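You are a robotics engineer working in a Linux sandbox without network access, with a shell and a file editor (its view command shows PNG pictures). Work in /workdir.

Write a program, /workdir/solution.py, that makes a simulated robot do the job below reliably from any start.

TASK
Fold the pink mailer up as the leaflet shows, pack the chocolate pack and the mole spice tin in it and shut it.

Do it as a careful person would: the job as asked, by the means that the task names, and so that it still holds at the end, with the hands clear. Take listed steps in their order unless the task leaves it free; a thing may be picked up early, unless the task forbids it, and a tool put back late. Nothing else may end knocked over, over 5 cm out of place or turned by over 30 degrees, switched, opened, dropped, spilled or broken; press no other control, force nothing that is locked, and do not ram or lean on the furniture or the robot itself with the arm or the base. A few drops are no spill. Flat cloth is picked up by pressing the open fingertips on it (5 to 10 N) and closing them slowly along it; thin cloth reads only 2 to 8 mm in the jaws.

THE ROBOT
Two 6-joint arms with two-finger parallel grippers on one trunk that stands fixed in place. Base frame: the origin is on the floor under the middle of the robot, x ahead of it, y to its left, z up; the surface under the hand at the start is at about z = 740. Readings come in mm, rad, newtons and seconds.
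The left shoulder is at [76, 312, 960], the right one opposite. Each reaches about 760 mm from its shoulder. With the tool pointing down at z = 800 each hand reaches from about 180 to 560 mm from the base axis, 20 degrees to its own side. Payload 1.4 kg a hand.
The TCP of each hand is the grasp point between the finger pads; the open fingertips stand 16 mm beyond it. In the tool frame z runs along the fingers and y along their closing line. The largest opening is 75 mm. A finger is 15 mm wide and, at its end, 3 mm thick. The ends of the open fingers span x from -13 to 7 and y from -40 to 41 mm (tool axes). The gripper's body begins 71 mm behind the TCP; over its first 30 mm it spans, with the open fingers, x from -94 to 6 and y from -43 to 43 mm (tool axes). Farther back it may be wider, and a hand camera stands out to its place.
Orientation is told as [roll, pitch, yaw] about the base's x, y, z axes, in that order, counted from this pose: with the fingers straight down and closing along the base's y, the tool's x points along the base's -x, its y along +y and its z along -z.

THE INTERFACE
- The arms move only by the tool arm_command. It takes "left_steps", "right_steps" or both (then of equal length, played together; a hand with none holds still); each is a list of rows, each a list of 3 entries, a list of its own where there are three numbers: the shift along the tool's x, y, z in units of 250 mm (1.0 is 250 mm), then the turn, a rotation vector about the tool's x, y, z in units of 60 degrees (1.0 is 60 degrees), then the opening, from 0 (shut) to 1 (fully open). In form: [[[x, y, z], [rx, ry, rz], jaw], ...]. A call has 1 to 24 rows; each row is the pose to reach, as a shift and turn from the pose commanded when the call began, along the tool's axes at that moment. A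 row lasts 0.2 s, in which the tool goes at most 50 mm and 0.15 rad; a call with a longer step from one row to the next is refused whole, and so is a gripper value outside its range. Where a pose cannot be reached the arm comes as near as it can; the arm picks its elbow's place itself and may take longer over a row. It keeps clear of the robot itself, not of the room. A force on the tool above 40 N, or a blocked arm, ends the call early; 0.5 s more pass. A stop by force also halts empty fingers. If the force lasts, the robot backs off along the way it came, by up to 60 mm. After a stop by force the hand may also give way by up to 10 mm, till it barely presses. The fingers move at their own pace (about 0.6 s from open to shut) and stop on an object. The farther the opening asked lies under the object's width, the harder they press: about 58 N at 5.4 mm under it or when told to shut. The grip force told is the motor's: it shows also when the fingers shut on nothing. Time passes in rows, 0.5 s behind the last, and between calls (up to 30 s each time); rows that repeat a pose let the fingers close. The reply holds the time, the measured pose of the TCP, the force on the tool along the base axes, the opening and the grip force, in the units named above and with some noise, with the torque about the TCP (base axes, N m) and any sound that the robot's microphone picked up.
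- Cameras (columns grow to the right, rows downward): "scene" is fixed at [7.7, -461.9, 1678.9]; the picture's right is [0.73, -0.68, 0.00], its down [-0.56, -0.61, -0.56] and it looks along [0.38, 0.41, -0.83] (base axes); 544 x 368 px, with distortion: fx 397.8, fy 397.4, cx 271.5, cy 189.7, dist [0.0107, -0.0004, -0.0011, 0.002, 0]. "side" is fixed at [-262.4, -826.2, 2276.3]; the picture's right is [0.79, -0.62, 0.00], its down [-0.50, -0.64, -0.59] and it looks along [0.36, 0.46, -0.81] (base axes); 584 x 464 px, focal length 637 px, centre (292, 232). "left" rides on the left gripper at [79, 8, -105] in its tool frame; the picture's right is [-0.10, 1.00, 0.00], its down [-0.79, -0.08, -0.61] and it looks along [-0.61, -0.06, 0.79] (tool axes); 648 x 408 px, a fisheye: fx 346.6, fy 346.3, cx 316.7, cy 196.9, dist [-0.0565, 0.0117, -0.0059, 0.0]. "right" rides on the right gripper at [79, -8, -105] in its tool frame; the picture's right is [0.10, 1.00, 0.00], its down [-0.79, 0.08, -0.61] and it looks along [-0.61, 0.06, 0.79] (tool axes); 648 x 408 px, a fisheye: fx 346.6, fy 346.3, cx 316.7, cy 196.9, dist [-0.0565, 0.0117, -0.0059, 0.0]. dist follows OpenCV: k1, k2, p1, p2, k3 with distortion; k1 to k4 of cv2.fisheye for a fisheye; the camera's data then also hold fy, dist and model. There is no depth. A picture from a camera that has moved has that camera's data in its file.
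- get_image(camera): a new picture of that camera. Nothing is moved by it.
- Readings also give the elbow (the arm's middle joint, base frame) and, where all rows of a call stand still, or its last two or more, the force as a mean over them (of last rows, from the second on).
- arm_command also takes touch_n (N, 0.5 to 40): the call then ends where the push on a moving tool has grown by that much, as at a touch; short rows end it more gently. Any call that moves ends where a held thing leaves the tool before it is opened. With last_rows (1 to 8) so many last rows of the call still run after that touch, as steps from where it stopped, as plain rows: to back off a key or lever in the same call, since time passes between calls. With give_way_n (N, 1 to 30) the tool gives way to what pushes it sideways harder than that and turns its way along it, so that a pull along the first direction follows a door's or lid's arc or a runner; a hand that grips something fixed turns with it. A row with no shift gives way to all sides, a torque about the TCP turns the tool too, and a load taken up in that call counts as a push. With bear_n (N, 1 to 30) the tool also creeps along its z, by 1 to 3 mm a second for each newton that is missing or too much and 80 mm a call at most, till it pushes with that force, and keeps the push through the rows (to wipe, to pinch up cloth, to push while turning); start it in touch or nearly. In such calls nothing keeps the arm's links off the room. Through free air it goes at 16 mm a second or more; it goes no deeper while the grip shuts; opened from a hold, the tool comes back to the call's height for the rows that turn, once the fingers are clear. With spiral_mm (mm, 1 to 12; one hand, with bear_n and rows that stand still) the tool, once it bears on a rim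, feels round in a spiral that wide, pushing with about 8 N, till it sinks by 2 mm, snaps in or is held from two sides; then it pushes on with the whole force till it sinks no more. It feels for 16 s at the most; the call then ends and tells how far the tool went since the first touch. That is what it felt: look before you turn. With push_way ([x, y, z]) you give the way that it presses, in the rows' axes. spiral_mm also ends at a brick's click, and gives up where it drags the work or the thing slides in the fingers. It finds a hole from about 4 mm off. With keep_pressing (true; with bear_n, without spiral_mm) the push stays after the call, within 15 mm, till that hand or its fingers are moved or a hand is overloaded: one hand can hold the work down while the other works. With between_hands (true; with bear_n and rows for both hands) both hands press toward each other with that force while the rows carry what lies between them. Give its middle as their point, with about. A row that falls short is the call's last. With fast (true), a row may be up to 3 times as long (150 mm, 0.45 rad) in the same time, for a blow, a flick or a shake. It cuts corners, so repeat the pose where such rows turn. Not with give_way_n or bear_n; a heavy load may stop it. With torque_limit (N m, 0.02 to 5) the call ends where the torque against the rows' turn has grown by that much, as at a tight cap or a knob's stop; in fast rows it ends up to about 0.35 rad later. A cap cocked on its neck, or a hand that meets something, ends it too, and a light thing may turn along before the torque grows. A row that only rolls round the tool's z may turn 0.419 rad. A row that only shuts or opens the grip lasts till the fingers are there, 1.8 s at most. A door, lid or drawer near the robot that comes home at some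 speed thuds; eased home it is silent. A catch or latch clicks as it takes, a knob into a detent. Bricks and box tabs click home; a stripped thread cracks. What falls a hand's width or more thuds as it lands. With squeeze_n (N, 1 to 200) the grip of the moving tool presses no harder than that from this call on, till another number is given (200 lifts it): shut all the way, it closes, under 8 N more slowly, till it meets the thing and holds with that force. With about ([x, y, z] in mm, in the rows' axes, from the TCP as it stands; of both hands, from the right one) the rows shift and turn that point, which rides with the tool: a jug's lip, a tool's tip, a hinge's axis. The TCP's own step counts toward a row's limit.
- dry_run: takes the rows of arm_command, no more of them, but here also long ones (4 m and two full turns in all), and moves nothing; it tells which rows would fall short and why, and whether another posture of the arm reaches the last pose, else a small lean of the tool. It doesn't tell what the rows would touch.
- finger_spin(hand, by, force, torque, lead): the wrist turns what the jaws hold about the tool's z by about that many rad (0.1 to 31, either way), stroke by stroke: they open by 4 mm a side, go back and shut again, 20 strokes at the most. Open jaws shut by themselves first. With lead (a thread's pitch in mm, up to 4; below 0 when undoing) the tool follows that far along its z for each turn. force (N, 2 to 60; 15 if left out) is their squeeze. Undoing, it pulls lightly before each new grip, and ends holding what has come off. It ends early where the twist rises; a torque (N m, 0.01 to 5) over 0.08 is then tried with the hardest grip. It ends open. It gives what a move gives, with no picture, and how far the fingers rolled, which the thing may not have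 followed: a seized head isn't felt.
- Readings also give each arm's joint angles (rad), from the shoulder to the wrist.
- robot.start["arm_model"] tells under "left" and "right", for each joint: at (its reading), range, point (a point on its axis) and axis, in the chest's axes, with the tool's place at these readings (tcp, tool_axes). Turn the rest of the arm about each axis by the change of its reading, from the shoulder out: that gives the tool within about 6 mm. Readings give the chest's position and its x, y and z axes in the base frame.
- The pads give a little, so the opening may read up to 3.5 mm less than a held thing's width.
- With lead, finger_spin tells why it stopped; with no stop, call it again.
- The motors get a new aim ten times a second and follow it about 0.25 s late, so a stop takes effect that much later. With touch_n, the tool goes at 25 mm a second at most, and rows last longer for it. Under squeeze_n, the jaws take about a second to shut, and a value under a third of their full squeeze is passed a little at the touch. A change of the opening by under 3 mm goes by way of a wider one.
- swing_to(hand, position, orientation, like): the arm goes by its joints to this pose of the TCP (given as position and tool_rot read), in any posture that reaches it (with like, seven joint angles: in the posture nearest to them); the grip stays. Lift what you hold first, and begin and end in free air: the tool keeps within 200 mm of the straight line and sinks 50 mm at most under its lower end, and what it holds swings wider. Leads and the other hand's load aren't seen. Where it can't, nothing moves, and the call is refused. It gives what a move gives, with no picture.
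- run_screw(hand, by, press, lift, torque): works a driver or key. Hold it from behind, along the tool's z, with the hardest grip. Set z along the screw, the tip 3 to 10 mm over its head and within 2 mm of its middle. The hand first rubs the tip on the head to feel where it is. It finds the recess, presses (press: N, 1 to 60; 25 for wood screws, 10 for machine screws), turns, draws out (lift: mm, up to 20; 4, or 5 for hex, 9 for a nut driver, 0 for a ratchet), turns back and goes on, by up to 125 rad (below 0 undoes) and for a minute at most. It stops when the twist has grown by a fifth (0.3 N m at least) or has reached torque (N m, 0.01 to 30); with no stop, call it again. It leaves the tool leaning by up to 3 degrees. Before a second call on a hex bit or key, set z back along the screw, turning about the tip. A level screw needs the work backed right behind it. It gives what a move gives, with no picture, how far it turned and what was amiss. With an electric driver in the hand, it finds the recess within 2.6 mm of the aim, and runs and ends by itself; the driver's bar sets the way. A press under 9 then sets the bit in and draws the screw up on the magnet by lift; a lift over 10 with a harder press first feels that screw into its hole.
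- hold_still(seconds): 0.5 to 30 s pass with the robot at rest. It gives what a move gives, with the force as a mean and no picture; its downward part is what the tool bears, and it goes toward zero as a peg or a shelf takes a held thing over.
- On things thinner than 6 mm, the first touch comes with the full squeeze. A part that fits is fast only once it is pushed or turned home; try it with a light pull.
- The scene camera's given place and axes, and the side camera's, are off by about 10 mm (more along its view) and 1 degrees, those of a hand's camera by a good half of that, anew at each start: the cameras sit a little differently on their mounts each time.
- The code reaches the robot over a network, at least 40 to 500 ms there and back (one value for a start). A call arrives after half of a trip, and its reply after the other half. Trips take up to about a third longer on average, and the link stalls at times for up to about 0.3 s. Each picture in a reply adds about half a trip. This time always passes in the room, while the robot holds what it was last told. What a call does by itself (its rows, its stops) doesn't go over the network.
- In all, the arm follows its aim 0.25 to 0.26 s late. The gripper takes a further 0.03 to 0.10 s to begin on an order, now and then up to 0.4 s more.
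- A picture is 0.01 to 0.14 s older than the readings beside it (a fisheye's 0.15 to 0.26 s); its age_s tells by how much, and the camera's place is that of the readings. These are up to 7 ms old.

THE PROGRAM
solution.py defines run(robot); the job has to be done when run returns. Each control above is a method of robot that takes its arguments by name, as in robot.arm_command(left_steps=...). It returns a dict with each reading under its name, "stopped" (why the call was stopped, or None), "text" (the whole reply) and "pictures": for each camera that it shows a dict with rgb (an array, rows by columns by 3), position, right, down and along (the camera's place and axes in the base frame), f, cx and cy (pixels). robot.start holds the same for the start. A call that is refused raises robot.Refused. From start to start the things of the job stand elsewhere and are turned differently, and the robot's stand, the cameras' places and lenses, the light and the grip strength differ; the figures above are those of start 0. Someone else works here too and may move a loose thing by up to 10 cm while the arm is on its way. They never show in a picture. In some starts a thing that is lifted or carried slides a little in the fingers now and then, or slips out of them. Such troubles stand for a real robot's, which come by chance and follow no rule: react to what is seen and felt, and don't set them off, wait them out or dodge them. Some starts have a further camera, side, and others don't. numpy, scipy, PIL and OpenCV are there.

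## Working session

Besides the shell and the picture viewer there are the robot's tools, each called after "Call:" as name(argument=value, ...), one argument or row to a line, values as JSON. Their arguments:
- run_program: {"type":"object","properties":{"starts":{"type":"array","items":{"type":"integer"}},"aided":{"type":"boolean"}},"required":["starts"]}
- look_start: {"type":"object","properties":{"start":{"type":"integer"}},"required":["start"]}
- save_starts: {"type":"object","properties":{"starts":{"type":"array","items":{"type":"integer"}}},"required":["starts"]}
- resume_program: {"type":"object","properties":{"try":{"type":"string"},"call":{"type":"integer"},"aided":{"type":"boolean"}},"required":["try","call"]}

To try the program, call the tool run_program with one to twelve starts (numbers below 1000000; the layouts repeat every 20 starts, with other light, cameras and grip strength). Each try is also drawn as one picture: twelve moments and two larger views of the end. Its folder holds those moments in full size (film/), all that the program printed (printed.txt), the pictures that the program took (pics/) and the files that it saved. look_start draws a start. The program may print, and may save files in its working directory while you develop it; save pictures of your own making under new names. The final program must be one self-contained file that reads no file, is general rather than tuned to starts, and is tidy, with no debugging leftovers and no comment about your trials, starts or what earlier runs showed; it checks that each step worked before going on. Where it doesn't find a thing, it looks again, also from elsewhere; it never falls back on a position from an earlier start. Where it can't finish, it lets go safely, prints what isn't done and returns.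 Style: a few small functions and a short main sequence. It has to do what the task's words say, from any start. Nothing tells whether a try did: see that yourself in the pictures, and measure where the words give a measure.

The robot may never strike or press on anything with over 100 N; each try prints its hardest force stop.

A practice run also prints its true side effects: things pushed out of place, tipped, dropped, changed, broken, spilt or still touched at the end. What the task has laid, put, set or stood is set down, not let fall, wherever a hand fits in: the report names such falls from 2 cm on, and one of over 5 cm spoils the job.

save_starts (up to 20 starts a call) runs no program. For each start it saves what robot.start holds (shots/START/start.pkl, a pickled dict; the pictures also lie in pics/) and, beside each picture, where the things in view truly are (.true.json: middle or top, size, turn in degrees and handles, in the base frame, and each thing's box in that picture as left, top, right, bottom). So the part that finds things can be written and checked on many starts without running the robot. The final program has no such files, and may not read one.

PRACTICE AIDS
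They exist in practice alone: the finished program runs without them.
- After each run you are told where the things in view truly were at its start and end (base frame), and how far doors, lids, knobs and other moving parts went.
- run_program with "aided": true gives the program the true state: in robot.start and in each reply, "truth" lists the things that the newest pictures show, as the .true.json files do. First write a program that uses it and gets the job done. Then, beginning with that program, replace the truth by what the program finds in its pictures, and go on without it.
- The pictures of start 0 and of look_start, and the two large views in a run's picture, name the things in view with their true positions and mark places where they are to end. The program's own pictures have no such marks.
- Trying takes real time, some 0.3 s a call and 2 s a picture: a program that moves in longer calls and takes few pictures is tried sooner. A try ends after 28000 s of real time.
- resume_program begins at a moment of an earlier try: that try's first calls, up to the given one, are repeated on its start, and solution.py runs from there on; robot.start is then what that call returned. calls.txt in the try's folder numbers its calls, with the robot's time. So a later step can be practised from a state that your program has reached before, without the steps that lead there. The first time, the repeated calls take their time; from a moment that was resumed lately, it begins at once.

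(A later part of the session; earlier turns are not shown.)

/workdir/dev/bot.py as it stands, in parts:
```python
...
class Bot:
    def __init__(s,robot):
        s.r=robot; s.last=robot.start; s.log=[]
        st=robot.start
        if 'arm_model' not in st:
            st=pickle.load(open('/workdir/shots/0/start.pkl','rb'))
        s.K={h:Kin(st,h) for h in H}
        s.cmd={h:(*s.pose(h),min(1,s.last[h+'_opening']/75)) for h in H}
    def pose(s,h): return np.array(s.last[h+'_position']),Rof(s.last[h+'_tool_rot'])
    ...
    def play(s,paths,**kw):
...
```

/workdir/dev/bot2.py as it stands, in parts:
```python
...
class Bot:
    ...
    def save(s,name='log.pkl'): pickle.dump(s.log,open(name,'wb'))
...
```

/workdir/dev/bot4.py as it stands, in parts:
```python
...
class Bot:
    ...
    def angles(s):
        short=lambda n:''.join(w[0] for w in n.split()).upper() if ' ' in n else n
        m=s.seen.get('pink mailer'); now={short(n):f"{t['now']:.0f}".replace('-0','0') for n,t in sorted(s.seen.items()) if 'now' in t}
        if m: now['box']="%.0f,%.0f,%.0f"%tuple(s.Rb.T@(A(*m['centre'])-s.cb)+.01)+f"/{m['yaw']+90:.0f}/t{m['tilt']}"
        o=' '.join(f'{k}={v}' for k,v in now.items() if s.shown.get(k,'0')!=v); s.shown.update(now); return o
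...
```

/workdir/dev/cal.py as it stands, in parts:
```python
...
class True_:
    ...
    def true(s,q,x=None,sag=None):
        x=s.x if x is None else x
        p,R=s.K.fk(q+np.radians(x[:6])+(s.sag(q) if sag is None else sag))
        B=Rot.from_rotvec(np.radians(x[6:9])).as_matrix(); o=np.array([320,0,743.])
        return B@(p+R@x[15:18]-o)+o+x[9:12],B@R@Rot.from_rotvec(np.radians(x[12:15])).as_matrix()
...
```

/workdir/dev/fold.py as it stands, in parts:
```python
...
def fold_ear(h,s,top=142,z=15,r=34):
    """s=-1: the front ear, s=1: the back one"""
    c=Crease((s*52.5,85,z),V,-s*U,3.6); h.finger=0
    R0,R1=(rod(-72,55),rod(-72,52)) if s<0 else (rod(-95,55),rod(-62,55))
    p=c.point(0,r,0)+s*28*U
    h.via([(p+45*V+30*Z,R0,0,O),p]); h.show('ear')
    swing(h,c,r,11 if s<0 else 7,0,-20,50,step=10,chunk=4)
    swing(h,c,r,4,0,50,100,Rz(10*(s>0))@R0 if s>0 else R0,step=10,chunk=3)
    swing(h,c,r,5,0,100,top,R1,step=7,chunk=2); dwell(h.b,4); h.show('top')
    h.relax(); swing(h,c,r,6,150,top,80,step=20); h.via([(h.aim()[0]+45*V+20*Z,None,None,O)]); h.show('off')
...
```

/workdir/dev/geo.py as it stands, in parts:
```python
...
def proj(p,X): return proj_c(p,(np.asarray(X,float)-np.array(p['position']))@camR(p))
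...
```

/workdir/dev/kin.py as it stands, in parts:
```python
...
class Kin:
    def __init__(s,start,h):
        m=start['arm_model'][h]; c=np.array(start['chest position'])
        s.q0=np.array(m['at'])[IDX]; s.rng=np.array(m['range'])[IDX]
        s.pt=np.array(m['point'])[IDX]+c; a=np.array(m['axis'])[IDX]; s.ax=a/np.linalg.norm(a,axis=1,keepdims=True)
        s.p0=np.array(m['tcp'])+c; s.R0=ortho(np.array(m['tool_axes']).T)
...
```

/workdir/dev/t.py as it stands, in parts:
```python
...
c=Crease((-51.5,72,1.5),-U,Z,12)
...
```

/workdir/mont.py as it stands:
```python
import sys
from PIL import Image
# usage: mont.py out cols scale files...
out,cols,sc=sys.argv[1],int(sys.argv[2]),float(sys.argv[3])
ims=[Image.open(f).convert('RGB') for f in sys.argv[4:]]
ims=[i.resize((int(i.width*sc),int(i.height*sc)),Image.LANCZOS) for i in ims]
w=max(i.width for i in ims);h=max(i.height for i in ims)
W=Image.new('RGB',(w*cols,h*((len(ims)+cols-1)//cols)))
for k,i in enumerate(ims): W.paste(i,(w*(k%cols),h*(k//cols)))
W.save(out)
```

View /tmp/m.png

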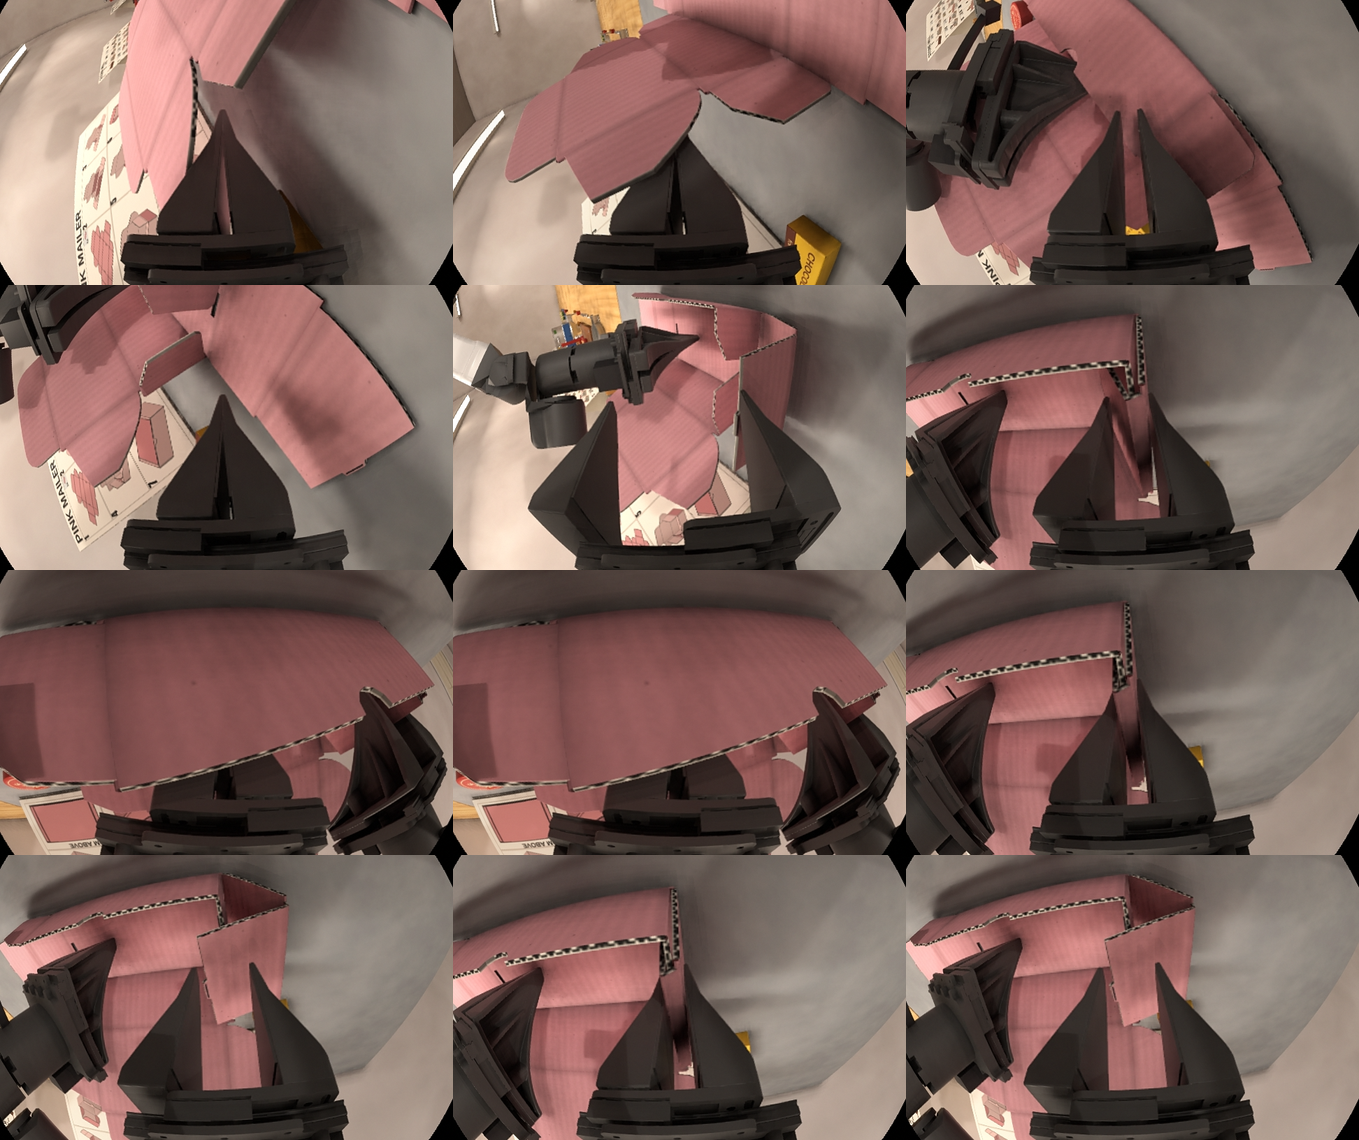

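```bash
cd /workdir; cat dev/t.py | head -40; python3 - <<'E'
import json,glob,pickle,numpy as np,sys
sys.path.insert(0,'dev')
from geo import *
for i in range(20):
    S=pickle.load(open(f'/workdir/shots/{i}/start.pkl','rb'))
    T={}
    for f in glob.glob(f'/workdir/shots/{i}/pics/*.true.json'):
        d=json.load(open(f)); d=d if isinstance(d,list) else d.get('things',d)
        for t in d: T[t['name']]=t
    p=S['pictures']['scene']; m=T['pink mailer']; c=np.array(m['centre'])
    def col(X):
        uv=proj(p,X).round().astype(int); u,v=uv
        return np.median(p['rgb'][max(0,v-3):v+4,max(0,u-3):u+4].reshape(-1,3),0)
    mg=lambda c:round((c[0]-2*c[1]+c[2])/c.sum(),3)
    a=np.radians(m['yaw']+90); u=np.array([np.cos(a),np.sin(a),0]); v=np.array([-u[1],u[0],0])
    k=col(c+150*u); t=col(c+230*u-130*v)
    print(i,c[2],m['size'],T['chocolate pack']['size'],T['mole spice tin']['size'],k,mg(k),t,mg(t),S['pictures']['left']['f'],S['pictures']['left']['rgb'].shape)
print({k:v for k,v in S['pictures']['left'].items() if k!='rgb'})
E
```

```text
from clear import *
from fold import Crease,trailing
def rod(hd,ln): return Rz(hd+90)@ori(0,ln,-90)
c=Crease((-51.5,72,1.5),-U,Z,12)
for X0 in (420,450):
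  for hd in (-55,-62,-70):
    for p in (A(-96,72,3),A(-96,140,3)):
        R=rod(hd,66); f=-np.sign(R[:,1]@-V); t=tool(p,R,75,f)
        print(X0,hd,p,reach(t,X0),'body %.0f'%body_gap(t,X0),gaps(t,dict(BW=84,FW=5,LFE=12),lim=5))
0 741.0 [176.0, 103.0, 3.0] [85.0, 48.0, 20.0] [55.0, 55.0, 20.0] [225. 168. 169.] 0.103 [170. 166. 161.] -0.002 346.6 (408, 648, 3)
1 741.0 [176.0, 103.0, 3.0] [85.0, 48.0, 20.0] [55.0, 55.0, 20.0] [239. 173. 174.] 0.114 [172. 167. 164.] 0.004 346.6 (408, 648, 3)
2 741.0 [176.0, 103.0, 3.0] [85.0, 48.0, 20.0] [55.0, 55.0, 20.0] [245. 174. 181.] 0.13 [185. 179. 182.] 0.016 346.6 (408, 648, 3)
3 741.0 [176.0, 103.0, 3.0] [85.0, 48.0, 20.0] [55.0, 55.0, 20.0] [216. 156. 152.] 0.107 [147. 145. 137.] -0.014 346.6 (408, 648, 3)
4 741.0 [176.0, 103.0, 3.0] [85.0, 48.0, 20.0] [55.0, 55.0, 20.0] [243. 179. 183.] 0.112 [248. 193. 198.] 0.094 346.6 (408, 648, 3)
5 741.0 [176.0, 103.0, 3.0] [85.0, 48.0, 20.0] [55.0, 55.0, 20.0] [211. 152. 160.] 0.128 [157. 159. 163.] 0.004 346.6 (408, 648, 3)
6 741.0 [176.0, 103.0, 3.0] [85.0, 48.0, 20.0] [55.0, 55.0, 20.0] [212. 160. 172.] 0.118 [138. 143. 148.] 0.0 346.6 (408, 648, 3)
7 741.0 [176.0, 103.0, 3.0] [85.0, 48.0, 20.0] [55.0, 55.0, 20.0] [220. 155. 162.] 0.134 [157. 154. 156.] 0.011 346.6 (408, 648, 3)
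8 741.0 [176.0, 103.0, 3.0] [85.0, 48.0, 20.0] [55.0, 55.0, 20.0] [207. 145. 149.] 0.132 [155. 152. 152.] 0.007 346.6 (408, 648, 3)
9 741.0 [176.0, 103.0, 3.0] [85.0, 48.0, 20.0] [55.0, 55.0, 20.0] [255. 199. 206.] 0.095 [178. 179. 182.] 0.004 346.6 (408, 648, 3)
10 741.0 [176.0, 103.0, 3.0] [85.0, 48.0, 20.0] [55.0, 55.0, 20.0] [187. 132. 129.] 0.116 [130. 125. 119.] -0.003 346.6 (408, 648, 3)
11 741.0 [176.0, 103.0, 3.0] [85.0, 48.0, 20.0] [55.0, 55.0, 20.0] [203. 145. 143.] 0.114 [140. 138. 133.] -0.007 346.6 (408, 648, 3)
12 741.0 [176.0, 103.0, 3.0] [85.0, 48.0, 20.0] [55.0, 55.0, 20.0] [246. 235. 223.] -0.001 [160. 151. 141.] -0.002 346.6 (408, 648, 3)
13 741.0 [176.0, 103.0, 3.0] [85.0, 48.0, 20.0] [55.0, 55.0, 20.0] [229. 163. 160.] 0.114 [164. 157. 150.] 0.0 346.6 (408, 648, 3)
14 741.0 [176.0, 103.0, 3.0] [85.0, 48.0, 20.0] [55.0, 55.0, 20.0] [248. 179. 181.] 0.117 [174. 172. 169.] -0.002 346.6 (408, 648, 3)
15 741.0 [176.0, 103.0, 3.0] [85.0, 48.0, 20.0] [55.0, 55.0, 20.0] [247. 191. 188.] 0.085 [182. 180. 171.] -0.013 346.6 (408, 648, 3)
16 741.0 [176.0, 103.0, 3.0] [85.0, 48.0, 20.0] [55.0, 55.0, 20.0] [235. 181. 179.] 0.087 [177. 176. 169.] -0.011 346.6 (408, 648, 3)
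17 741.0 [176.0, 103.0, 3.0] [85.0, 48.0, 20.0] [55.0, 55.0, 20.0] [255. 184. 178.] 0.105 [227. 145. 137.] 0.145 346.6 (408, 648, 3)
18 741.0 [176.0, 103.0, 3.0] [85.0, 48.0, 20.0] [55.0, 55.0, 20.0] [40. 38. 34.] -0.018 [48. 45. 41.] -0.007 346.6 (408, 648, 3)
19 741.0 [176.0, 103.0, 3.0] [85.0, 48.0, 20.0] [55.0, 55.0, 20.0] [215. 161. 168.] 0.112 [185. 103.  90.] 0.183 346.6 (408, 648, 3)
{'position': array([ 157.9,  493.1, 1080. ]), 'right': array([0.09, 1.  , 0.01]), 'down': array([ 0.79, -0.08,  0.61]), 'along': array([ 0.61, -0.05, -0.79]), 'f': 346.6, 'cx': 316.7, 'cy': 196.9, 'fy': 346.3, 'dist': array([-0.06,  0.01, -0.01,  0.  ]), 'model': 'fisheye', 'age_s': 0.235}
```

```bash
cd /workdir; python3 mont.py /tmp/m.png 5 0.4 $(for i in 0 1 2 3 4 5 6 7 8 9 10 11 12 13 14 15 16 17 18 19; do ls shots/$i/pics/*left.png; done)
```

```text
(no output)
```

View /tmp/m.png

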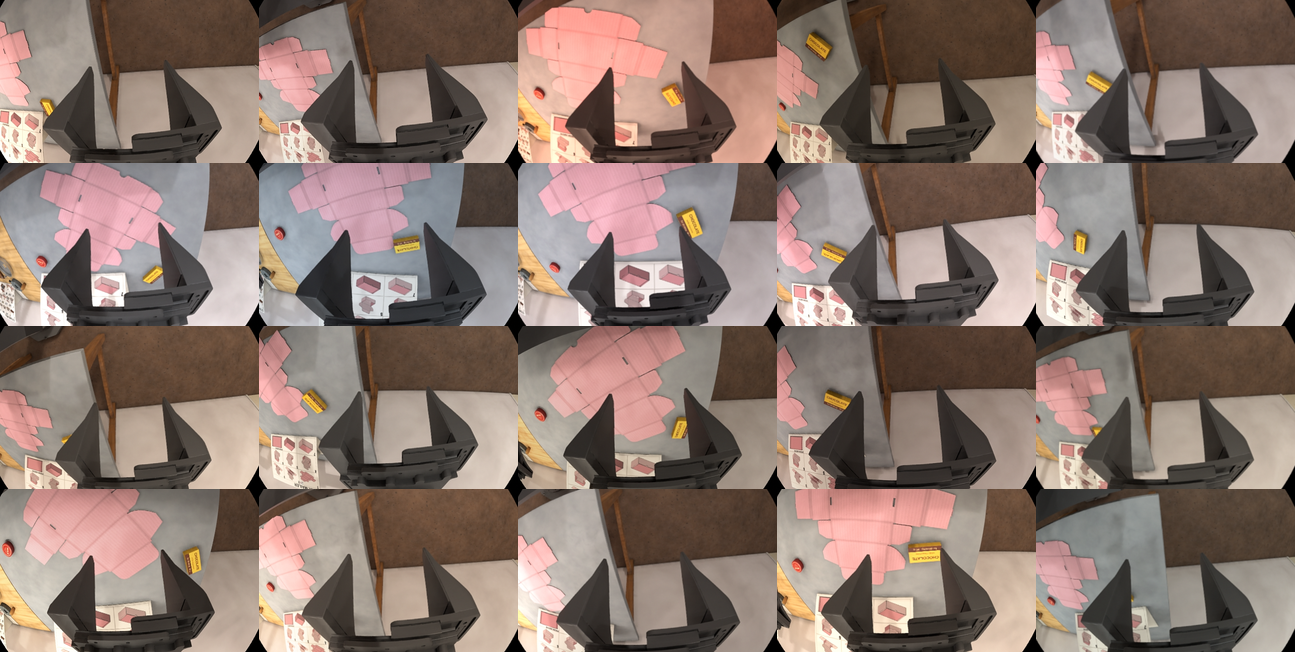

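```bash
cd /workdir; python3 - <<'E'
import pickle,numpy as np,cv2
from PIL import Image
rows=[]
for i in range(20):
    S=pickle.load(open(f'/workdir/shots/{i}/start.pkl','rb'))
    f=cv2.GaussianBlur(S['pictures']['left']['rgb'].astype(np.float32),(0,0),1)
    m=(f[...,0]-2*f[...,1]+f[...,2])/(f.sum(2)+30)
    im=cv2.applyColorMap(np.clip((m+.05)/.25*255,0,255).astype(np.uint8),cv2.COLORMAP_TURBO)[...,::-1]
    rows.append(cv2.resize(im,None,fx=.4,fy=.4,interpolation=cv2.INTER_AREA))
Image.fromarray(np.vstack([np.hstack(rows[i:i+5]) for i in range(0,20,5)])).save('/tmp/m.png')
S=pickle.load(open(f'/workdir/shots/2/start.pkl','rb')); a=S['pictures']['left']['rgb']
for x,y in ((150,100),(300,80),(440,80),(60,170),(330,260),(570,80),(200,270),(470,250)): print((x,y),a[y-2:y+3,x-2:x+3].mean((0,1)).round())
E
```

```text
(150, 100) [254. 176. 162.]
(300, 80) [242. 155. 142.]
(440, 80) [191. 154. 139.]
(60, 170) [221. 181. 162.]
(330, 260) [212. 170. 153.]
(570, 80) [97. 60. 43.]
(200, 270) [59. 42. 36.]
(470, 250) [77. 57. 50.]
```

View /tmp/m.png

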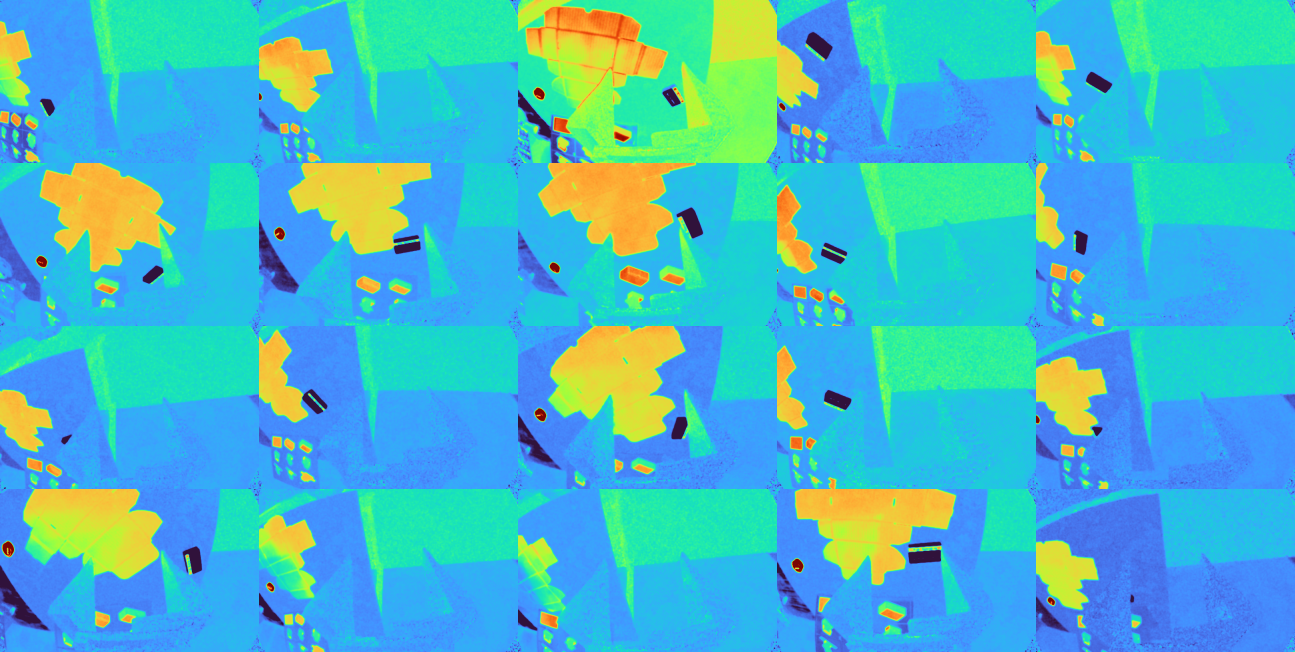

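```bash
cd /workdir; python3 - <<'E'
import pickle,numpy as np,sys
sys.path.insert(0,'dev')
L=pickle.load(open('runs/065_start0/log.pkl','rb'))
cam,r,last=L[0]; print(r.keys()); print(r['text']); np.set_printoptions(precision=6); print({k:v for k,v in r['pictures'][cam].items() if k!='rgb'}); print(last['right_position'],last['right_tool_rot'],last['right_joint angles'])
S=pickle.load(open('shots/0/start.pkl','rb')); print(S['arm_model']['left'])
import cal
T=pickle.load(open('dev/cal0.pkl','rb'))
for h in T: print(T[h].x.round(2)); print(T[h].mount[1],T[h].nom[1], np.degrees(cal.Rot.from_matrix(T[h].mount[0]@T[h].nom[0].T).as_rotvec()))
L=pickle.load(open('runs/005_start0/log.pkl','rb')); print(len(L),type(L[0]),len(L[0]))
E
grep -h -m2 -A1 "left the tool" runs/05[3-5]_start0/out.txt | head -8; grep -h "stopped in row" runs/*/out.txt | grep -v "left the tool" | head -5; grep -h "out of reach" runs/*/out.txt | head -4
```

```text
dict_keys(['stopped', 'text', 'taken', 'truth', 'pictures'])
taken
{'position': array([ 344.8, -139.1,  949.4]), 'right': array([-0.0934,  0.8827,  0.4607]), 'down': array([ 0.7781, -0.2239,  0.5868]), 'along': array([ 0.6211,  0.4133, -0.6659]), 'f': 346.6, 'cx': 316.7, 'cy': 196.9, 'fy': 346.3, 'dist': array([-0.0565,  0.0117, -0.0059,  0.    ]), 'model': 'fisheye', 'age_s': 0.186}
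[425.8, -84.8, 860.0] [0.482, -0.012, -0.01] [0.326, 0.653, 0.0, 1.518, 0.789, 1.122, 0.375]
{'at': [-0.64141, 0.44122, 0.0, 1.3933, 1.30027, 1.57621, -0.63792], 'range': [[-2.58309, 3.01942], [-1.53589, 2.05949], [0.0, 0.0], [0.03491, 3.05433], [-1.53589, 1.53589], [0.03491, 3.10669], [-2.05949, 2.05949]], 'point': [[60.0, 300.0, -40.9], [76.0, 311.9, 0.0], [76.0, 311.9, 0.0], [166.4, 379.4, 238.7], [368.4, 530.3, 232.7], [400.5, 554.2, 159.0], [368.9, 530.9, 123.5]], 'axis': [[0.0, 0.0, -1.0], [-0.5983, 0.8013, 0.0], [0.0, 0.0, 0.0], [-0.5983, 0.8013, 0.0], [-0.5983, 0.8013, 0.0], [0.8013, 0.5983, 0.0066], [-0.0021, -0.0083, 1.0]], 'slides': [False, False, False, False, False, False, False], 'tcp': [325.2, 531.8, -7.6], 'tool_axes': [[-1.0, -0.0035, -0.0021], [-0.0035, 1.0, 0.0083], [0.0021, 0.0083, -1.0]]}
[ 0.05 -0.    0.01  1.46  1.55  0.56 -0.04 -1.06 -0.65  7.74 -4.49  1.6   0.1  -0.62 -0.28  0.3   1.1  -0.83]
[  75.84    6.44 -102.14] [  78.76    8.46 -104.39] [-0.01  0.5   0.07]
[-1.22  0.18  0.2   1.51 -2.08 -0.29 -0.24 -1.36  0.48  8.92  0.05  0.19 -0.09 -0.57 -0.03  1.3  -0.32 -2.98]
[  72.13   -7.09 -101.68] [  79.16   -7.79 -106.07] [-0.63  0.56  0.54]
28 <class 'tuple'> 2
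  EXTRA ['stopped in row 2 (right hand): the held thing left the tool; the commanded pose is now the measured one']
straddle r -12.4,81.1,39.3 e -3,0,-1 r1 F -1,2,2 j23 RBE=89 RFE=89 RIW=70 ROW=89 RWT=86 box=1,-2,1/-2/t0
  EXTRA ["stopped in row 3 (left hand): the force on the tool changed by as much as was asked; the commanded pose now lies on the row's line, as far along as the tool got"]
  EXTRA ['stops so far: 1, the hardest at 50 N', 'stopped in row 7 (right hand): the force on the tool passed its limit at 50 N (the readings are from after the stop); the commanded pose is now the measured one']
  EXTRA ['stopped in row 3 (left hand): the force on the tool passed its limit at 43 N (the readings are from after the stop); the commanded pose is now the measured one']
  EXTRA ['stopped in row 3 (left hand): the force on the tool passed its limit at 43 N (the readings are from after the stop); the commanded pose is now the mea']
  EXTRA ['stopped in row 3 (right hand): the force on the tool passed its limit at 40 N (the readings are from after the stop); the commanded pose is now the me']
  EXTRA ["right hand out of reach, approached as far as the arm can: row 5 (row 5: the arm would meet the robot's body; short by 2.0 mm and 0.14 rad)"]
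  EXTRA ["right hand out of reach, approached as far as the arm can: row 1 (row 1: the arm would meet the robot's body; short by 6.0 mm and 0.0 rad)"]
  EXTRA ["right hand out of reach, approached as far as the arm can: row 1 (row 1: the arm would meet the robot's body; short by 4.0 mm and 0.0 rad)"]
  EXTRA ["right hand out of reach, approached as far as the arm can: row 1 (row 1: the arm would meet the robot's body; short by 4.0 mm and 0.0 rad)"]
```

```bash
mkdir -p /workdir/src && cd /workdir/src && cat > a_core.py <<'E'
"""Folds the pink mailer, packs the chocolate pack and the spice tin in it and shuts it.

Lengths are in mm, angles in degrees, forces in N. Moves are given in the box's frame: u runs
from the front wall to the lid, v to the left, z up from the table. The hand cameras first
calibrate the arms on the flat blank; after every step they measure the box's place and folds.
"""
import re
from collections import namedtuple

import cv2
import numpy as np
from numpy.linalg import inv, norm
from scipy.ndimage import map_coordinates
from scipy.optimize import least_squares

U, V, Z = np.eye(3)
NONE = np.zeros(3)
TABLE = 740.0
CARD = 3.0


class Setback(Exception):
    """A move or a look went wrong; the step may be tried again."""


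class Unfinished(Exception):
    """A step could not be done."""


# ---------------------------------------------------------------- geometry

def vec(*values):
    return np.array(values, float)


def cos(angle):
    return np.cos(np.radians(angle))


def sin(angle):
    return np.sin(np.radians(angle))


def unit(v):
    return v / (norm(v, axis=-1, keepdims=True) + 1e-9)


def rot(turn):
    return cv2.Rodrigues(np.radians(turn))[0]


def turn_of(R):
    return np.degrees(cv2.Rodrigues(R)[0].ravel())


def frame(p, R):
    pose = np.eye(4)
    pose[:3, :3], pose[:3, 3] = R, p
    return pose


def shifted(x):
    return frame(x[:3], rot(x[3:]))


def shift_between(a, b):
    d = inv(a) @ b
    return np.r_[d[:3, 3], turn_of(d[:3, :3])]


def hinged(point, axis, angle):
    R = rot(axis * angle)
    return frame(point - R @ point, R)


def on_table(place):
    return frame((*place[:2], TABLE), rot(place[2] * Z))


def carried(pose, points):
    return points @ pose[:3, :3].T + pose[:3, 3]


FINGERS_DOWN = np.diag([-1.0, 1, -1])


def tool(heading, lean, roll=90, forward=0):
    """Fingers that lean from straight down toward a heading, and then toward +u by forward.
    They close sideways at roll 0 and one above the other at roll 90."""
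    return rot(-forward * V) @ rot(heading * Z) @ rot(-lean * V) @ rot(roll * Z) @ FINGERS_DOWN


# ---------------------------------------------------------------- arms

JOINTS = [0, 1, 3, 4, 5, 6]
STIFFNESS = np.radians([200, 300, 400, 30, 20, 10])  # N m a degree
FLEX = vec(0, 0.05, 0, 0.75, 0.6, 0)  # degrees a N m that the readings do not show
MASSES = vec(0, 1.5, 1, 0.45, 0.4, 0.7)
ERROR_SPREAD = np.repeat([1.5, 8, 1.5, 2.5, 1], [6, 3, 3, 3, 3])  # joints, base, tool
TIP = vec(3, 0, 17)


def read_pose(reply, name):
    roll, pitch, yaw = np.degrees(reply[name + "_tool_rot"])
    R = rot(yaw * Z) @ rot(pitch * V) @ rot(roll * U) @ FINGERS_DOWN
    return frame(reply[name + "_position"], R)


def told_camera(data):
    axes = np.transpose([data["right"], data["down"], data["along"]])
    return frame(data["position"], rot(turn_of(axes)))


class Arm:
    """An arm's kinematics as it is read, and the errors that lie between that and the truth."""

    def __init__(self, start, name):
        model, chest = start["arm_model"][name], vec(*start["chest position"])
        at, limits, points, axes = (np.array(model[key])[JOINTS] for key in ("at", "range", "point", "axis"))
        self.home, self.limits = np.degrees(at), np.degrees(limits).T
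        self.points, self.axes = points + chest, unit(axes)
        R = FINGERS_DOWN @ rot(turn_of(FINGERS_DOWN @ np.transpose(model["tool_axes"])))
        self.home_pose = frame(chest + model["tcp"], R)
        self.told_mount = inv(read_pose(start, name)) @ told_camera(start["pictures"][name])
        self.mount = self.told_mount
        self.errors = np.zeros(18)

    def chain(self, q):
        """The tool's pose, and a point and the direction of every joint's axis."""
        pose, points, axes = np.eye(4), [], []
        for point, axis, angle in zip(self.points, self.axes, q - self.home):
            points.append(carried(pose, point))
            axes.append(pose[:3, :3] @ axis)
            pose = pose @ hinged(point, axis, angle)
        return pose @ self.home_pose, np.array(points), np.array(axes)

    def solve(self, pose, q):
        for _ in range(40):
            now, points, axes = self.chain(q)
            miss = np.r_[(pose - now)[:3, 3] / 200, np.radians(turn_of(pose[:3, :3] @ now[:3, :3].T))]
            if norm(miss) < 1e-4:
                return q
            J = np.c_[np.cross(axes, now[:3, 3] - points) / 200, axes].T
            step = np.linalg.solve(J.T @ J + 1e-4 * np.eye(6), J.T @ miss)
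            q = q + np.degrees(step) * min(1, 0.4 / np.abs(step).max())
        raise Setback("a pose is out of reach")

    def sag(self, q):
        pose, p, axes = self.chain(q)
        centres = np.array([p[0], (p[1] + p[2]) / 2, (p[2] + p[3]) / 2, p[4], p[5], carried(pose, vec(-44, 0, -110))])
        moments = [MASSES[j:] @ (centres[j:] - p[j]) for j in range(6)]
        return FLEX * 9.81e-3 * (np.cross(moments, -Z) * axes).sum(1)

    def error_frames(self, errors):
        pivot = frame(self.points[0], np.eye(3))
        return pivot @ shifted(errors[6:12]) @ inv(pivot), shifted(errors[12:])

    def true_pose(self, q, errors=None, sag=None):
        errors = self.errors if errors is None else errors
        base, end = self.error_frames(errors)
        return base @ self.chain(q + errors[:6] + (self.sag(q) if sag is None else sag))[0] @ end

    def joints_for(self, pose, near):
        """The readings at which the tool truly stands at the pose."""
        base, end = self.error_frames(self.errors)
        q = self.solve(inv(base) @ pose @ inv(end), near + self.errors[:6]) - self.errors[:6]
        return q - self.sag(q - self.sag(q))

    def margin(self, q):
        return min((q - self.limits[0]).min(), (self.limits[1] - q).min())

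    def lead_for(self, q, point, push):
        """How far the soft joints' aims must lead for a point of the tool to push like that."""
        pose, points, axes = self.chain(q)
        return np.cross(axes, carried(pose, point) - points) @ push / 1000 / STIFFNESS


Row = namedtuple("Row", "q jaw push point")
Aim = namedtuple("Aim", "p R jaw push")


class Hand:
    """A hand whose fingertip is steered in the box's frame. For the right hand that frame is
    mirrored, so that the same numbers serve both sides."""

    def __init__(self, cell, name):
        self.cell, self.name = cell, name
        self.arm = Arm(cell.reply, name)
        self.mirror = np.diag([1.0, 1 if name == "left" else -1, 1, 1])
        self.sent = read_pose(cell.reply, name)
        self.rows = []
        self.stay()

    def stay(self):
        """Drops all plans and corrections, and aims at where the hand is."""
        self.rows.clear()
        self.last = Row(self.joints(), np.clip(self.opening(), 0, 75), NONE, TIP)
        self.trim = self.sent_trim = np.zeros(6)
        self.bias = NONE
        self.finger = 0  # the fingertip that is steered: +1, -1, or 0 for their middle
        self.share = 0  # the part of the other hand's level push that this hand holds against

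    @property
    def other(self):
        return self.cell.right if self is self.cell.left else self.cell.left

    def opening(self):
        return self.cell.reply[self.name + "_opening"]

    def joints(self, pose=None):
        reply = self.cell.reply
        pose = read_pose(reply, self.name) if pose is None else pose
        return self.arm.solve(pose, np.degrees(reply[self.name + "_joint angles"])[JOINTS])

    def box_frame(self):
        return on_table(self.cell.box.place) @ self.mirror

    def tip(self, jaw):
        return TIP + self.finger * jaw / 2 * V

    def local(self, q, jaw):
        pose = inv(self.box_frame()) @ self.arm.true_pose(q) @ self.mirror
        return carried(pose, self.tip(jaw)), pose[:3, :3]

    def joints_for(self, p, R, jaw, near):
        return self.arm.joints_for(self.box_frame() @ frame(p - R @ self.tip(jaw), R) @ self.mirror, near)

    def at(self):
        return self.local(self.joints(), self.opening())[0]

    def aim(self):
        p, R = self.local(self.last.q, self.last.jaw)
        return Aim(p - self.bias, R, self.last.jaw, self.last.push @ self.box_frame()[:3, :3])

    def to(self, p=None, R=None, jaw=None, push=None, step=35, turn=7):
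        """Plans a straight move in rows of at most step mm and turn degrees. The fingertip then
        pushes with push; what is left out stays as it is."""
        a = self.aim()
        b = Aim(*(old if new is None else np.array(new, float) for old, new in zip(a, (p, R, jaw, push))))
        swivel, effort = turn_of(a.R.T @ b.R), norm(b.push - a.push)
        count = int(max(norm(b.p - a.p) / step, norm(swivel) / turn + effort / 14, effort / 5)) + 1
        for t in np.linspace(0, 1, count + 1)[1:]:
            jaw = a.jaw + t * (b.jaw - a.jaw)
            q = self.joints_for(a.p + t * (b.p - a.p) + self.bias, a.R @ rot(t * swivel), jaw, self.last.q)
            if self.arm.margin(q) < -8:
                raise Setback("a pose is out of reach")
            push = self.box_frame()[:3, :3] @ (a.push + t * (b.push - a.push))
            self.last = Row(q, jaw, push, self.mirror[:3, :3] @ self.tip(jaw))
            self.rows.append(self.last)
        return self

    def by(self, shift, **options):
        return self.to(self.aim().p + shift, **options)

    def wait(self, rows):
        self.rows += [self.last] * rows
        return self

    def go(self, chunk=None, **options):
        """Runs the planned moves; with chunk, so many rows at a time, correcting in between."""
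        rows, self.rows = self.rows, []
        for i in range(0, len(rows), chunk or len(rows)):
            self.rows = rows[i:i + (chunk or len(rows))]
            self.last = self.rows[-1]
            self.cell.play(**options)
            if chunk:
                self.correct()
        return self

    def correct(self):
        """Leans the joints' aims against whatever keeps them from their goal."""
        most = vec(12, 12, 9, 3, 3, 1.5) / STIFFNESS
        self.trim = np.clip(self.trim + 0.7 * (self.last.q - self.joints()), -most, most)

    def relax(self):
        self.trim = np.zeros(6)
        return self

    def settle(self, p, within):
        """Goes to p in free air, against the joints' friction."""
        self.to(p, step=3).go()
        for _ in range(4):
            miss = p - self.at()
            miss *= np.abs(miss) > within
            if not miss.any():
                break
            self.bias = self.bias + np.clip(miss, -4, 4)
            self.to(p).go()
        return self

    def commands(self, rows, others):
        """The joint aims and openings that make the rows come true."""
        for i, (row, other) in enumerate(zip(rows, others)):
            push = row.push - self.share * other.push * vec(1, 1, 0)
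            trim = self.sent_trim + (self.trim - self.sent_trim) * min(1, (i + 1) / min(len(rows), 3))
            q = row.q + self.arm.lead_for(row.q, row.point, push) + trim
            yield np.r_[np.clip(q, self.arm.limits[0] + 1.5, self.arm.limits[1] - 1.5), row.jaw]
        self.sent_trim = self.trim

    def step_to(self, command):
        d = shift_between(self.sent, self.arm.chain(command[:6])[0])
        return [list(d[:3] / 250), list(d[3:] / 60), float(np.clip(command[6] / 75, 0, 1))]
E
cat > b_vision.py <<'E'


# ---------------------------------------------------------------- the mailer

class Panel:
    """A panel of the flat blank. Its corners run anticlockwise; its first side is its crease."""

    def __init__(self, parent, corners):
        self.parent, self.corners = parent, np.array(corners, float)
        ends = np.c_[self.corners, np.full(len(corners), CARD / 2)]
        self.pivot, self.axis = ends[0], unit(ends[1] - ends[0])
        points, ways = [], []
        for a, b in zip(ends, np.roll(ends, -1, 0)):
            count = int(norm(b - a) / 7) + 2
            points += list(np.linspace(a, b, count))
            ways += [unit(b - a)] * count
        self.points, self.ways = np.array(points), np.array(ways)

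    def mirrored(self, parent, signs):
        return Panel(parent, np.roll(self.corners[::-1], 2, 0) * signs)

    def holds(self, point):
        return cv2.pointPolygonTest(self.corners.astype(np.float32), tuple(point[:2]), False) >= 0


def blank():
    ear = Panel("back", [(54.5, 85), (112, 85), (110, 108), (96, 132), (56, 132)])
    panels = {
        "base": Panel(None, [(-51.5, -88.2), (51.5, -88.2), (51.5, 88.2), (-51.5, 88.2)]),
        "front": Panel("base", [(-51.5, -85), (-51.5, 85), (-113.8, 85), (-113.8, -85)]),
        "back": Panel("base", [(51.5, 85), (51.5, -85), (114.7, -85), (114.7, 85)]),
        "lid": Panel("back", [(114.7, 76.7), (114.7, -76.7), (214.3, -76.7), (214.3, 76.7)]),
        "flap": Panel("lid", [(214.3, 72.4), (214.3, -72.4), (252, -72.4), (265, -66), (271.2, -53),
                              (271.2, 53), (265, 66), (252, 72.4)]),
    }
    left = {
        "front ear": ear.mirrored("front", (-1, 1)),
        "back ear": ear,
        "wing": Panel("lid", [(117, 76.7), (208, 76.7), (188.6, 131), (159, 131), (141, 118), (129, 107), (120, 92)]),
        "outer": Panel("base", [(-52.8, 88.2), (52.8, 88.2), (52.8, 151.3), (-52.8, 151.3)]),
        "rim": Panel("left outer", [(-52.8, 151.3), (52.8, 151.3), (52.8, 158.1), (-52.8, 158.1)]),
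        "inner": Panel("left rim", [(-48.6, 158.1), (48.6, 158.1), (45.6, 218.5), (-45.6, 218.5)]),
    }
    for name, panel in left.items():
        panels["left " + name] = panel
        panels["right " + name] = panel.mirrored(panel.parent.replace("left", "right"), (1, -1))
    for panel in panels.values():
        beyond = panel.points + 0.8 * np.cross(panel.ways, Z)
        panel.cut = np.array([not any(p.holds(point) for p in panels.values()) for point in beyond])
    return panels


PANELS = blank()
INDEX = {name: 3 + i for i, name in enumerate(PANELS)}
OWNER = np.concatenate([[i] * len(panel.points) for i, panel in enumerate(PANELS.values())])
POINTS, WAYS, CUT = (np.concatenate([getattr(p, key) for p in PANELS.values()]) for key in ("points", "ways", "cut"))


class Box:
    """The mailer's place on the table (x, y, yaw) and the angle of every crease."""

    def __init__(self, state):
        self.state = np.array(state, float)
        self.place = self.state[:3]

    def __getitem__(self, name):
        return self.state[INDEX[name]]

    def folded(self, angles):
        box = Box(self.state)
        box.state[[INDEX[name] for name in angles]] = list(angles.values())
        return box

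    def frames(self):
        """Where each panel has gone from the flat blank, in the box's frame."""
        poses = {"base": np.eye(4)}
        for name, panel in list(PANELS.items())[1:]:
            poses[name] = poses[panel.parent] @ hinged(panel.pivot, panel.axis, self[name])
        return poses

    def seen_from(self, camera):
        """The outlines' points, their directions and half the card's thickness, in a camera's frame."""
        poses = (inv(camera) @ on_table(self.place) @ np.array(list(self.frames().values())))[OWNER]
        R = poses[:, :3, :3]
        points = np.einsum("nij,nj->ni", R, POINTS) + poses[:, :3, 3]
        return points, np.einsum("nij,nj->ni", R, WAYS), R[:, :, 2] * CARD / 2


def flat_box(place):
    return Box(np.r_[place, np.zeros(len(PANELS))])


# ---------------------------------------------------------------- pictures

def sample(image, pixels, outside=0.0):
    return map_coordinates(image, [pixels[..., 1], pixels[..., 0]], order=1, cval=outside)


def disc(size):
    return cv2.getStructuringElement(cv2.MORPH_ELLIPSE, (size, size))


class Picture:
    """A picture from a hand's fisheye camera, split into pink card, cut edges and the rest."""

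    def __init__(self, hand, data):
        self.hand, self.jaw = hand, hand.opening()
        self.q = hand.joints(told_camera(data) @ inv(hand.arm.told_mount))
        self.focus, self.centre, self.dist = vec(data["f"], data["fy"]), vec(data["cx"], data["cy"]), data["dist"]
        self.rgb = cv2.GaussianBlur(data["rgb"].astype(np.float32), (0, 0), 0.7)
        self.locate()
        self.colour = self.rgb / self.table_tint()
        r, g, b = cv2.split(self.colour)
        self.magenta = r - 2 * g + b
        share = self.magenta / (r + g + b + 30)
        full = np.clip((265 - g) / (255 + 2 * g), 0.05, 0.11)  # over-exposed card is paler
        self.pink = np.clip(share / full, 0, 1)
        hidden = ((self.rgb.max(2) < 90) | (share > 0.3)).astype(np.uint8)
        self.clear = 1.0 - cv2.dilate(cv2.morphologyEx(hidden, cv2.MORPH_OPEN, disc(9)), disc(5)).astype(np.float32)
        filled = cv2.morphologyEx(self.pink, cv2.MORPH_CLOSE, disc(11))
        self.face_gain = (filled - 0.5) * self.clear
        self.cut_gain = (0.2 * filled + 2 * (filled - self.pink)) * self.clear

    def locate(self):
        self.pose = self.hand.arm.true_pose(self.q) @ self.hand.arm.mount

    def table_tint(self):
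        """The camera's colour cast, from the least pink of the bright pixels that look at the table."""
        pixels = np.mgrid[4:self.rgb.shape[1]:8, 4:self.rgb.shape[0]:8].reshape(2, -1).T
        x, y = self.on_plane(pixels, TABLE).T
        colours = self.rgb[pixels[:, 1], pixels[:, 0]]
        colours = colours[(np.abs(x - 420) < 220) & (np.abs(y) < 350) & (colours.min(1) > 85) & (colours.max(1) < 245)]
        if len(colours) < 60:
            return np.ones(3, np.float32)
        tints = colours / colours.mean(1, keepdims=True)
        magenta = tints @ vec(1, -2, 1)
        return np.median(tints[np.abs(magenta - np.quantile(magenta, 0.12)) < 0.05], 0)

    def stretch(self, angle):
        return 1 + np.polyval([*self.dist[::-1], 0], np.minimum(angle, 1.2) ** 2)

    def project(self, points):
        side = np.hypot(points[..., 0], points[..., 1]) + 1e-9
        angle = np.arctan2(side, points[..., 2])
        return points[..., :2] * (angle * self.stretch(angle) / side)[..., None] * self.focus + self.centre

    def on_plane(self, pixels, z):
        """Where pixels look at a level plane."""
        flat = (pixels - self.centre) / self.focus
        angle = radius = norm(flat, axis=1)
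        for _ in range(6):
            angle = radius / self.stretch(angle)
        rays = np.c_[unit(flat) * np.sin(angle)[:, None], np.cos(angle)] @ self.pose[:3, :3].T
        return self.pose[:2, 3] + rays[:, :2] * (z - self.pose[2, 3]) / np.minimum(rays[:, 2:], -1e-3)

    def render(self, points, half):
        """Paints the panels from far to near: their number on their faces, 255 on their cut edges."""
        toward = -np.sign((points * half).sum(1))[:, None] * half
        near, far = (np.int32(self.project(p) * 4) for p in (points + toward, points - toward * CUT[:, None]))
        depth = norm(points, axis=1)
        parts = [np.flatnonzero(OWNER == i) for i in range(len(PANELS))]
        labels = np.zeros(self.pink.shape, np.uint8)
        for part in sorted(parts, key=lambda part: -depth[part].max()):
            cv2.fillPoly(labels, [far[part]], 255, shift=2)
            cv2.fillPoly(labels, [near[part]], int(OWNER[part[0]]) + 1, shift=2)
        return labels, toward

    def agreement(self, box):
        """How well a box explains the picture, and the most that it could."""
        points, _, half = box.seen_from(self.pose)
        labels = self.render(points, half)[0]
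        faces, cuts = cv2.inRange(labels, 1, 254), cv2.inRange(labels, 255, 255)
        return sum(cv2.mean(gain, mask)[0] * cv2.countNonZero(mask)
                   for gain, mask in ((self.face_gain, faces), (self.cut_gain, cuts)))

    def edges(self, image, pixels, normals, reach):
        """Looks along the normals for the nearest strong fall in an image: its place and its height."""
        steps = np.arange(-reach - 1.5, reach + 1.6, 0.5)
        line = sample(image, pixels[:, None] + normals[:, None] * steps[:, None], np.nan)
        fall, steps = np.nan_to_num(line[:, :-4] - line[:, 4:]), steps[2:-2]
        rows = np.arange(len(fall))
        best = (fall * np.exp(-0.5 * (steps / reach) ** 2))[:, 1:-1].argmax(1) + 1
        before, peak, after = (fall[rows, best + k] for k in (-1, 0, 1))
        along = steps[best] + np.clip(0.25 * (before - after) / np.minimum(before - 2 * peak + after, -1e-6), -0.5, 0.5)
        return pixels + normals * along[:, None], peak

    def normals(self, points, ways):
        pixels = self.project(points)
        return pixels, unit(self.project(points + ways) - pixels)[:, ::-1] * vec(1, -1)

    def match(self, box, camera, reach):
        """Pairs the outline points where pink should end with where it does end."""
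        points, ways, half = box.seen_from(camera)
        labels, toward = self.render(points, half)
        pixels, normals = self.normals(points + toward, ways)
        sides = [map_coordinates(labels, (pixels + k * normals).T[::-1], order=0) for k in (-1.5, 1.5)]
        own, bare = [side == OWNER + 1 for side in sides], [side % 255 == 0 for side in sides]
        outward = 1.0 * (own[0] & bare[1]) - (own[1] & bare[0])
        used = np.flatnonzero(outward * (sample(self.clear, pixels) > 0.99))
        normals = normals[used] * outward[used, None]
        found, height = self.edges(self.magenta, pixels[used], normals, reach)
        good = (height > 8) & (sample(self.pink, found + 1.5 * normals) < 0.7) & (sample(self.clear, found) > 0.99)
        face = np.sign((toward * half).sum(1))[used, None]
        return used[good], face[good], found[good], normals[good], len(used)


def robust(errors, scale):
    return np.sign(errors) * scale * np.sqrt(np.log1p((errors / scale) ** 2))


def search(pictures, box, names, widest=32):
    """Shifts the box and swings the named creases, in ever finer steps, to explain the pictures best."""
    def score(state):
        return sum(picture.agreement(Box(state)) for picture in pictures)

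    state, best = box.state, score(box.state)
    moves = np.eye(len(state))[[0, 1, 2] + [INDEX[name] for name in names]]
    moves[2] /= 2
    for size in widest / 2.0 ** np.arange(np.log2(widest)):
        for _ in range(5):
            before = best
            for move in moves:
                for trial in (state + size * move, state - size * move):
                    value = score(trial)
                    if value > best + 2:
                        state, best = trial, value
                        break
            if best == before:
                break
    return best, Box(state)


def refine(pictures, box, spread, camera_spread, reaches=(8, 4, 3)):
    """Fits the box and the cameras' poses to the edges, as far as the spreads let them move.
    Also gives the share of the expected edges that were found where they belong."""
    spreads = np.r_[spread, np.tile(np.repeat(camera_spread, 3), len(pictures))]
    free = np.flatnonzero(spreads)

    def unpack(x):
        change = np.zeros(len(spreads))
        change[free] = x * spreads[free]
        shifts = change[len(spread):].reshape(-1, 6)
        return Box(box.state + change[:len(spread)]), [p.pose @ shifted(s) for p, s in zip(pictures, shifts)]

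    def misses(x):
        trial, cameras = unpack(x)
        for picture, camera, (used, face, found, normals, _) in zip(pictures, cameras, matches):
            points, _, half = trial.seen_from(camera)
            yield ((picture.project(points[used] + face * half[used]) - found) * normals).sum(1)

    x = np.zeros(len(free))
    for reach in reaches:
        trial, cameras = unpack(x)
        matches = [picture.match(trial, camera, reach) for picture, camera in zip(pictures, cameras)]
        x = least_squares(lambda x: np.r_[robust(np.concatenate(list(misses(x))), reach / 4), x], x, max_nfev=5).x
    hits = sum((np.abs(miss) < 1.5).sum() for miss in misses(x))
    return *unpack(x), hits / max(40, sum(match[-1] for match in matches))


def finger_outline(jaw):
    """Points on the edges of the fingers' flat faces, and the way out from them, in the tool's frame."""
    z = np.r_[np.arange(12, -11, -2.0), np.arange(-18, -49, -3.0)]
    slope = np.where(z > -13, 0.166, 0.404)
    y = jaw / 2 + np.where(z > -13, 2.27 + (12 - z) * slope, 8.68 - (18 + z) * slope)
    points = np.r_[np.c_[np.full(len(z), 7), y, z], [(7, jaw / 2 + 0.8, 15)] * 4]
    out = np.r_[unit(V + np.outer(slope, Z)), [Z] * 4]
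    return np.r_[points, points * (1, -1, 1)], np.r_[out, out * (1, -1, 1)]


def fit_mount(pictures, told):
    """Where the camera sits on the gripper, from where it sees the fingers."""
    def misses(x):
        view = inv(told @ shifted(x))
        return np.concatenate([((picture.project(carried(view, points)) - found) * normals).sum(1)
                               for picture, points, found, normals in matches])

    x, spread = np.zeros(6), vec(20, 20, 20, 1, 0.4, 1)
    for reach in (22, 12, 5, 4):
        view, matches = inv(told @ shifted(x)), []
        for picture in pictures:
            points, out = finger_outline(picture.jaw)
            seen, out = carried(view, points), out @ view[:3, :3].T
            pixels, normals = picture.normals(seen, np.cross(out, view[:3, 0]))
            normals *= np.sign(((picture.project(seen + out) - pixels) * normals).sum(1))[:, None]
            found, height = picture.edges(-picture.rgb[..., 0], pixels, normals, reach)
            matches.append((picture, points[height > 20], found[height > 20], normals[height > 20]))
        x = least_squares(lambda x: np.r_[robust(misses(x), max(0.5, reach / 8)), x / spread], x).x
    return told @ shifted(x)
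E
cd /workdir; cat > build.sh <<'E'
#!/bin/bash
cd /workdir; cat src/[a-z]_*.py > prog.py
E
chmod +x build.sh; ./build.sh; python3 - <<'E'
import pickle,sys,time
sys.path.insert(0,'/workdir'); sys.path.insert(0,'/workdir/dev')
from prog import *
L=pickle.load(open('runs/005_start0/log.pkl','rb')); print([ (type(a),type(b)) for a,b in L[:1]], L[0][0] if isinstance(L[0][0],str) else '', [list(x.keys()) for x in L[0] if isinstance(x,dict)])
print(len(POINTS),CUT.mean())
E
sed -n 1,80p dev/bot.py | grep -n -A6 "def pic"
```

```text
[(<class 'str'>, <class 'dict'>)] left [['stopped', 'text', 'taken', 'truth', 'pictures']]
903 0.41971207087486156
60:    def pic(s,cam):
61-        r=s.r.get_image(camera=cam); 
62-        if 'left_position' in r: s.last=r
63-        s.picr=r
64-        s.log.append((cam,r))
65-        return r['pictures'][cam]
66-    def show(s,h,tag=''):
```

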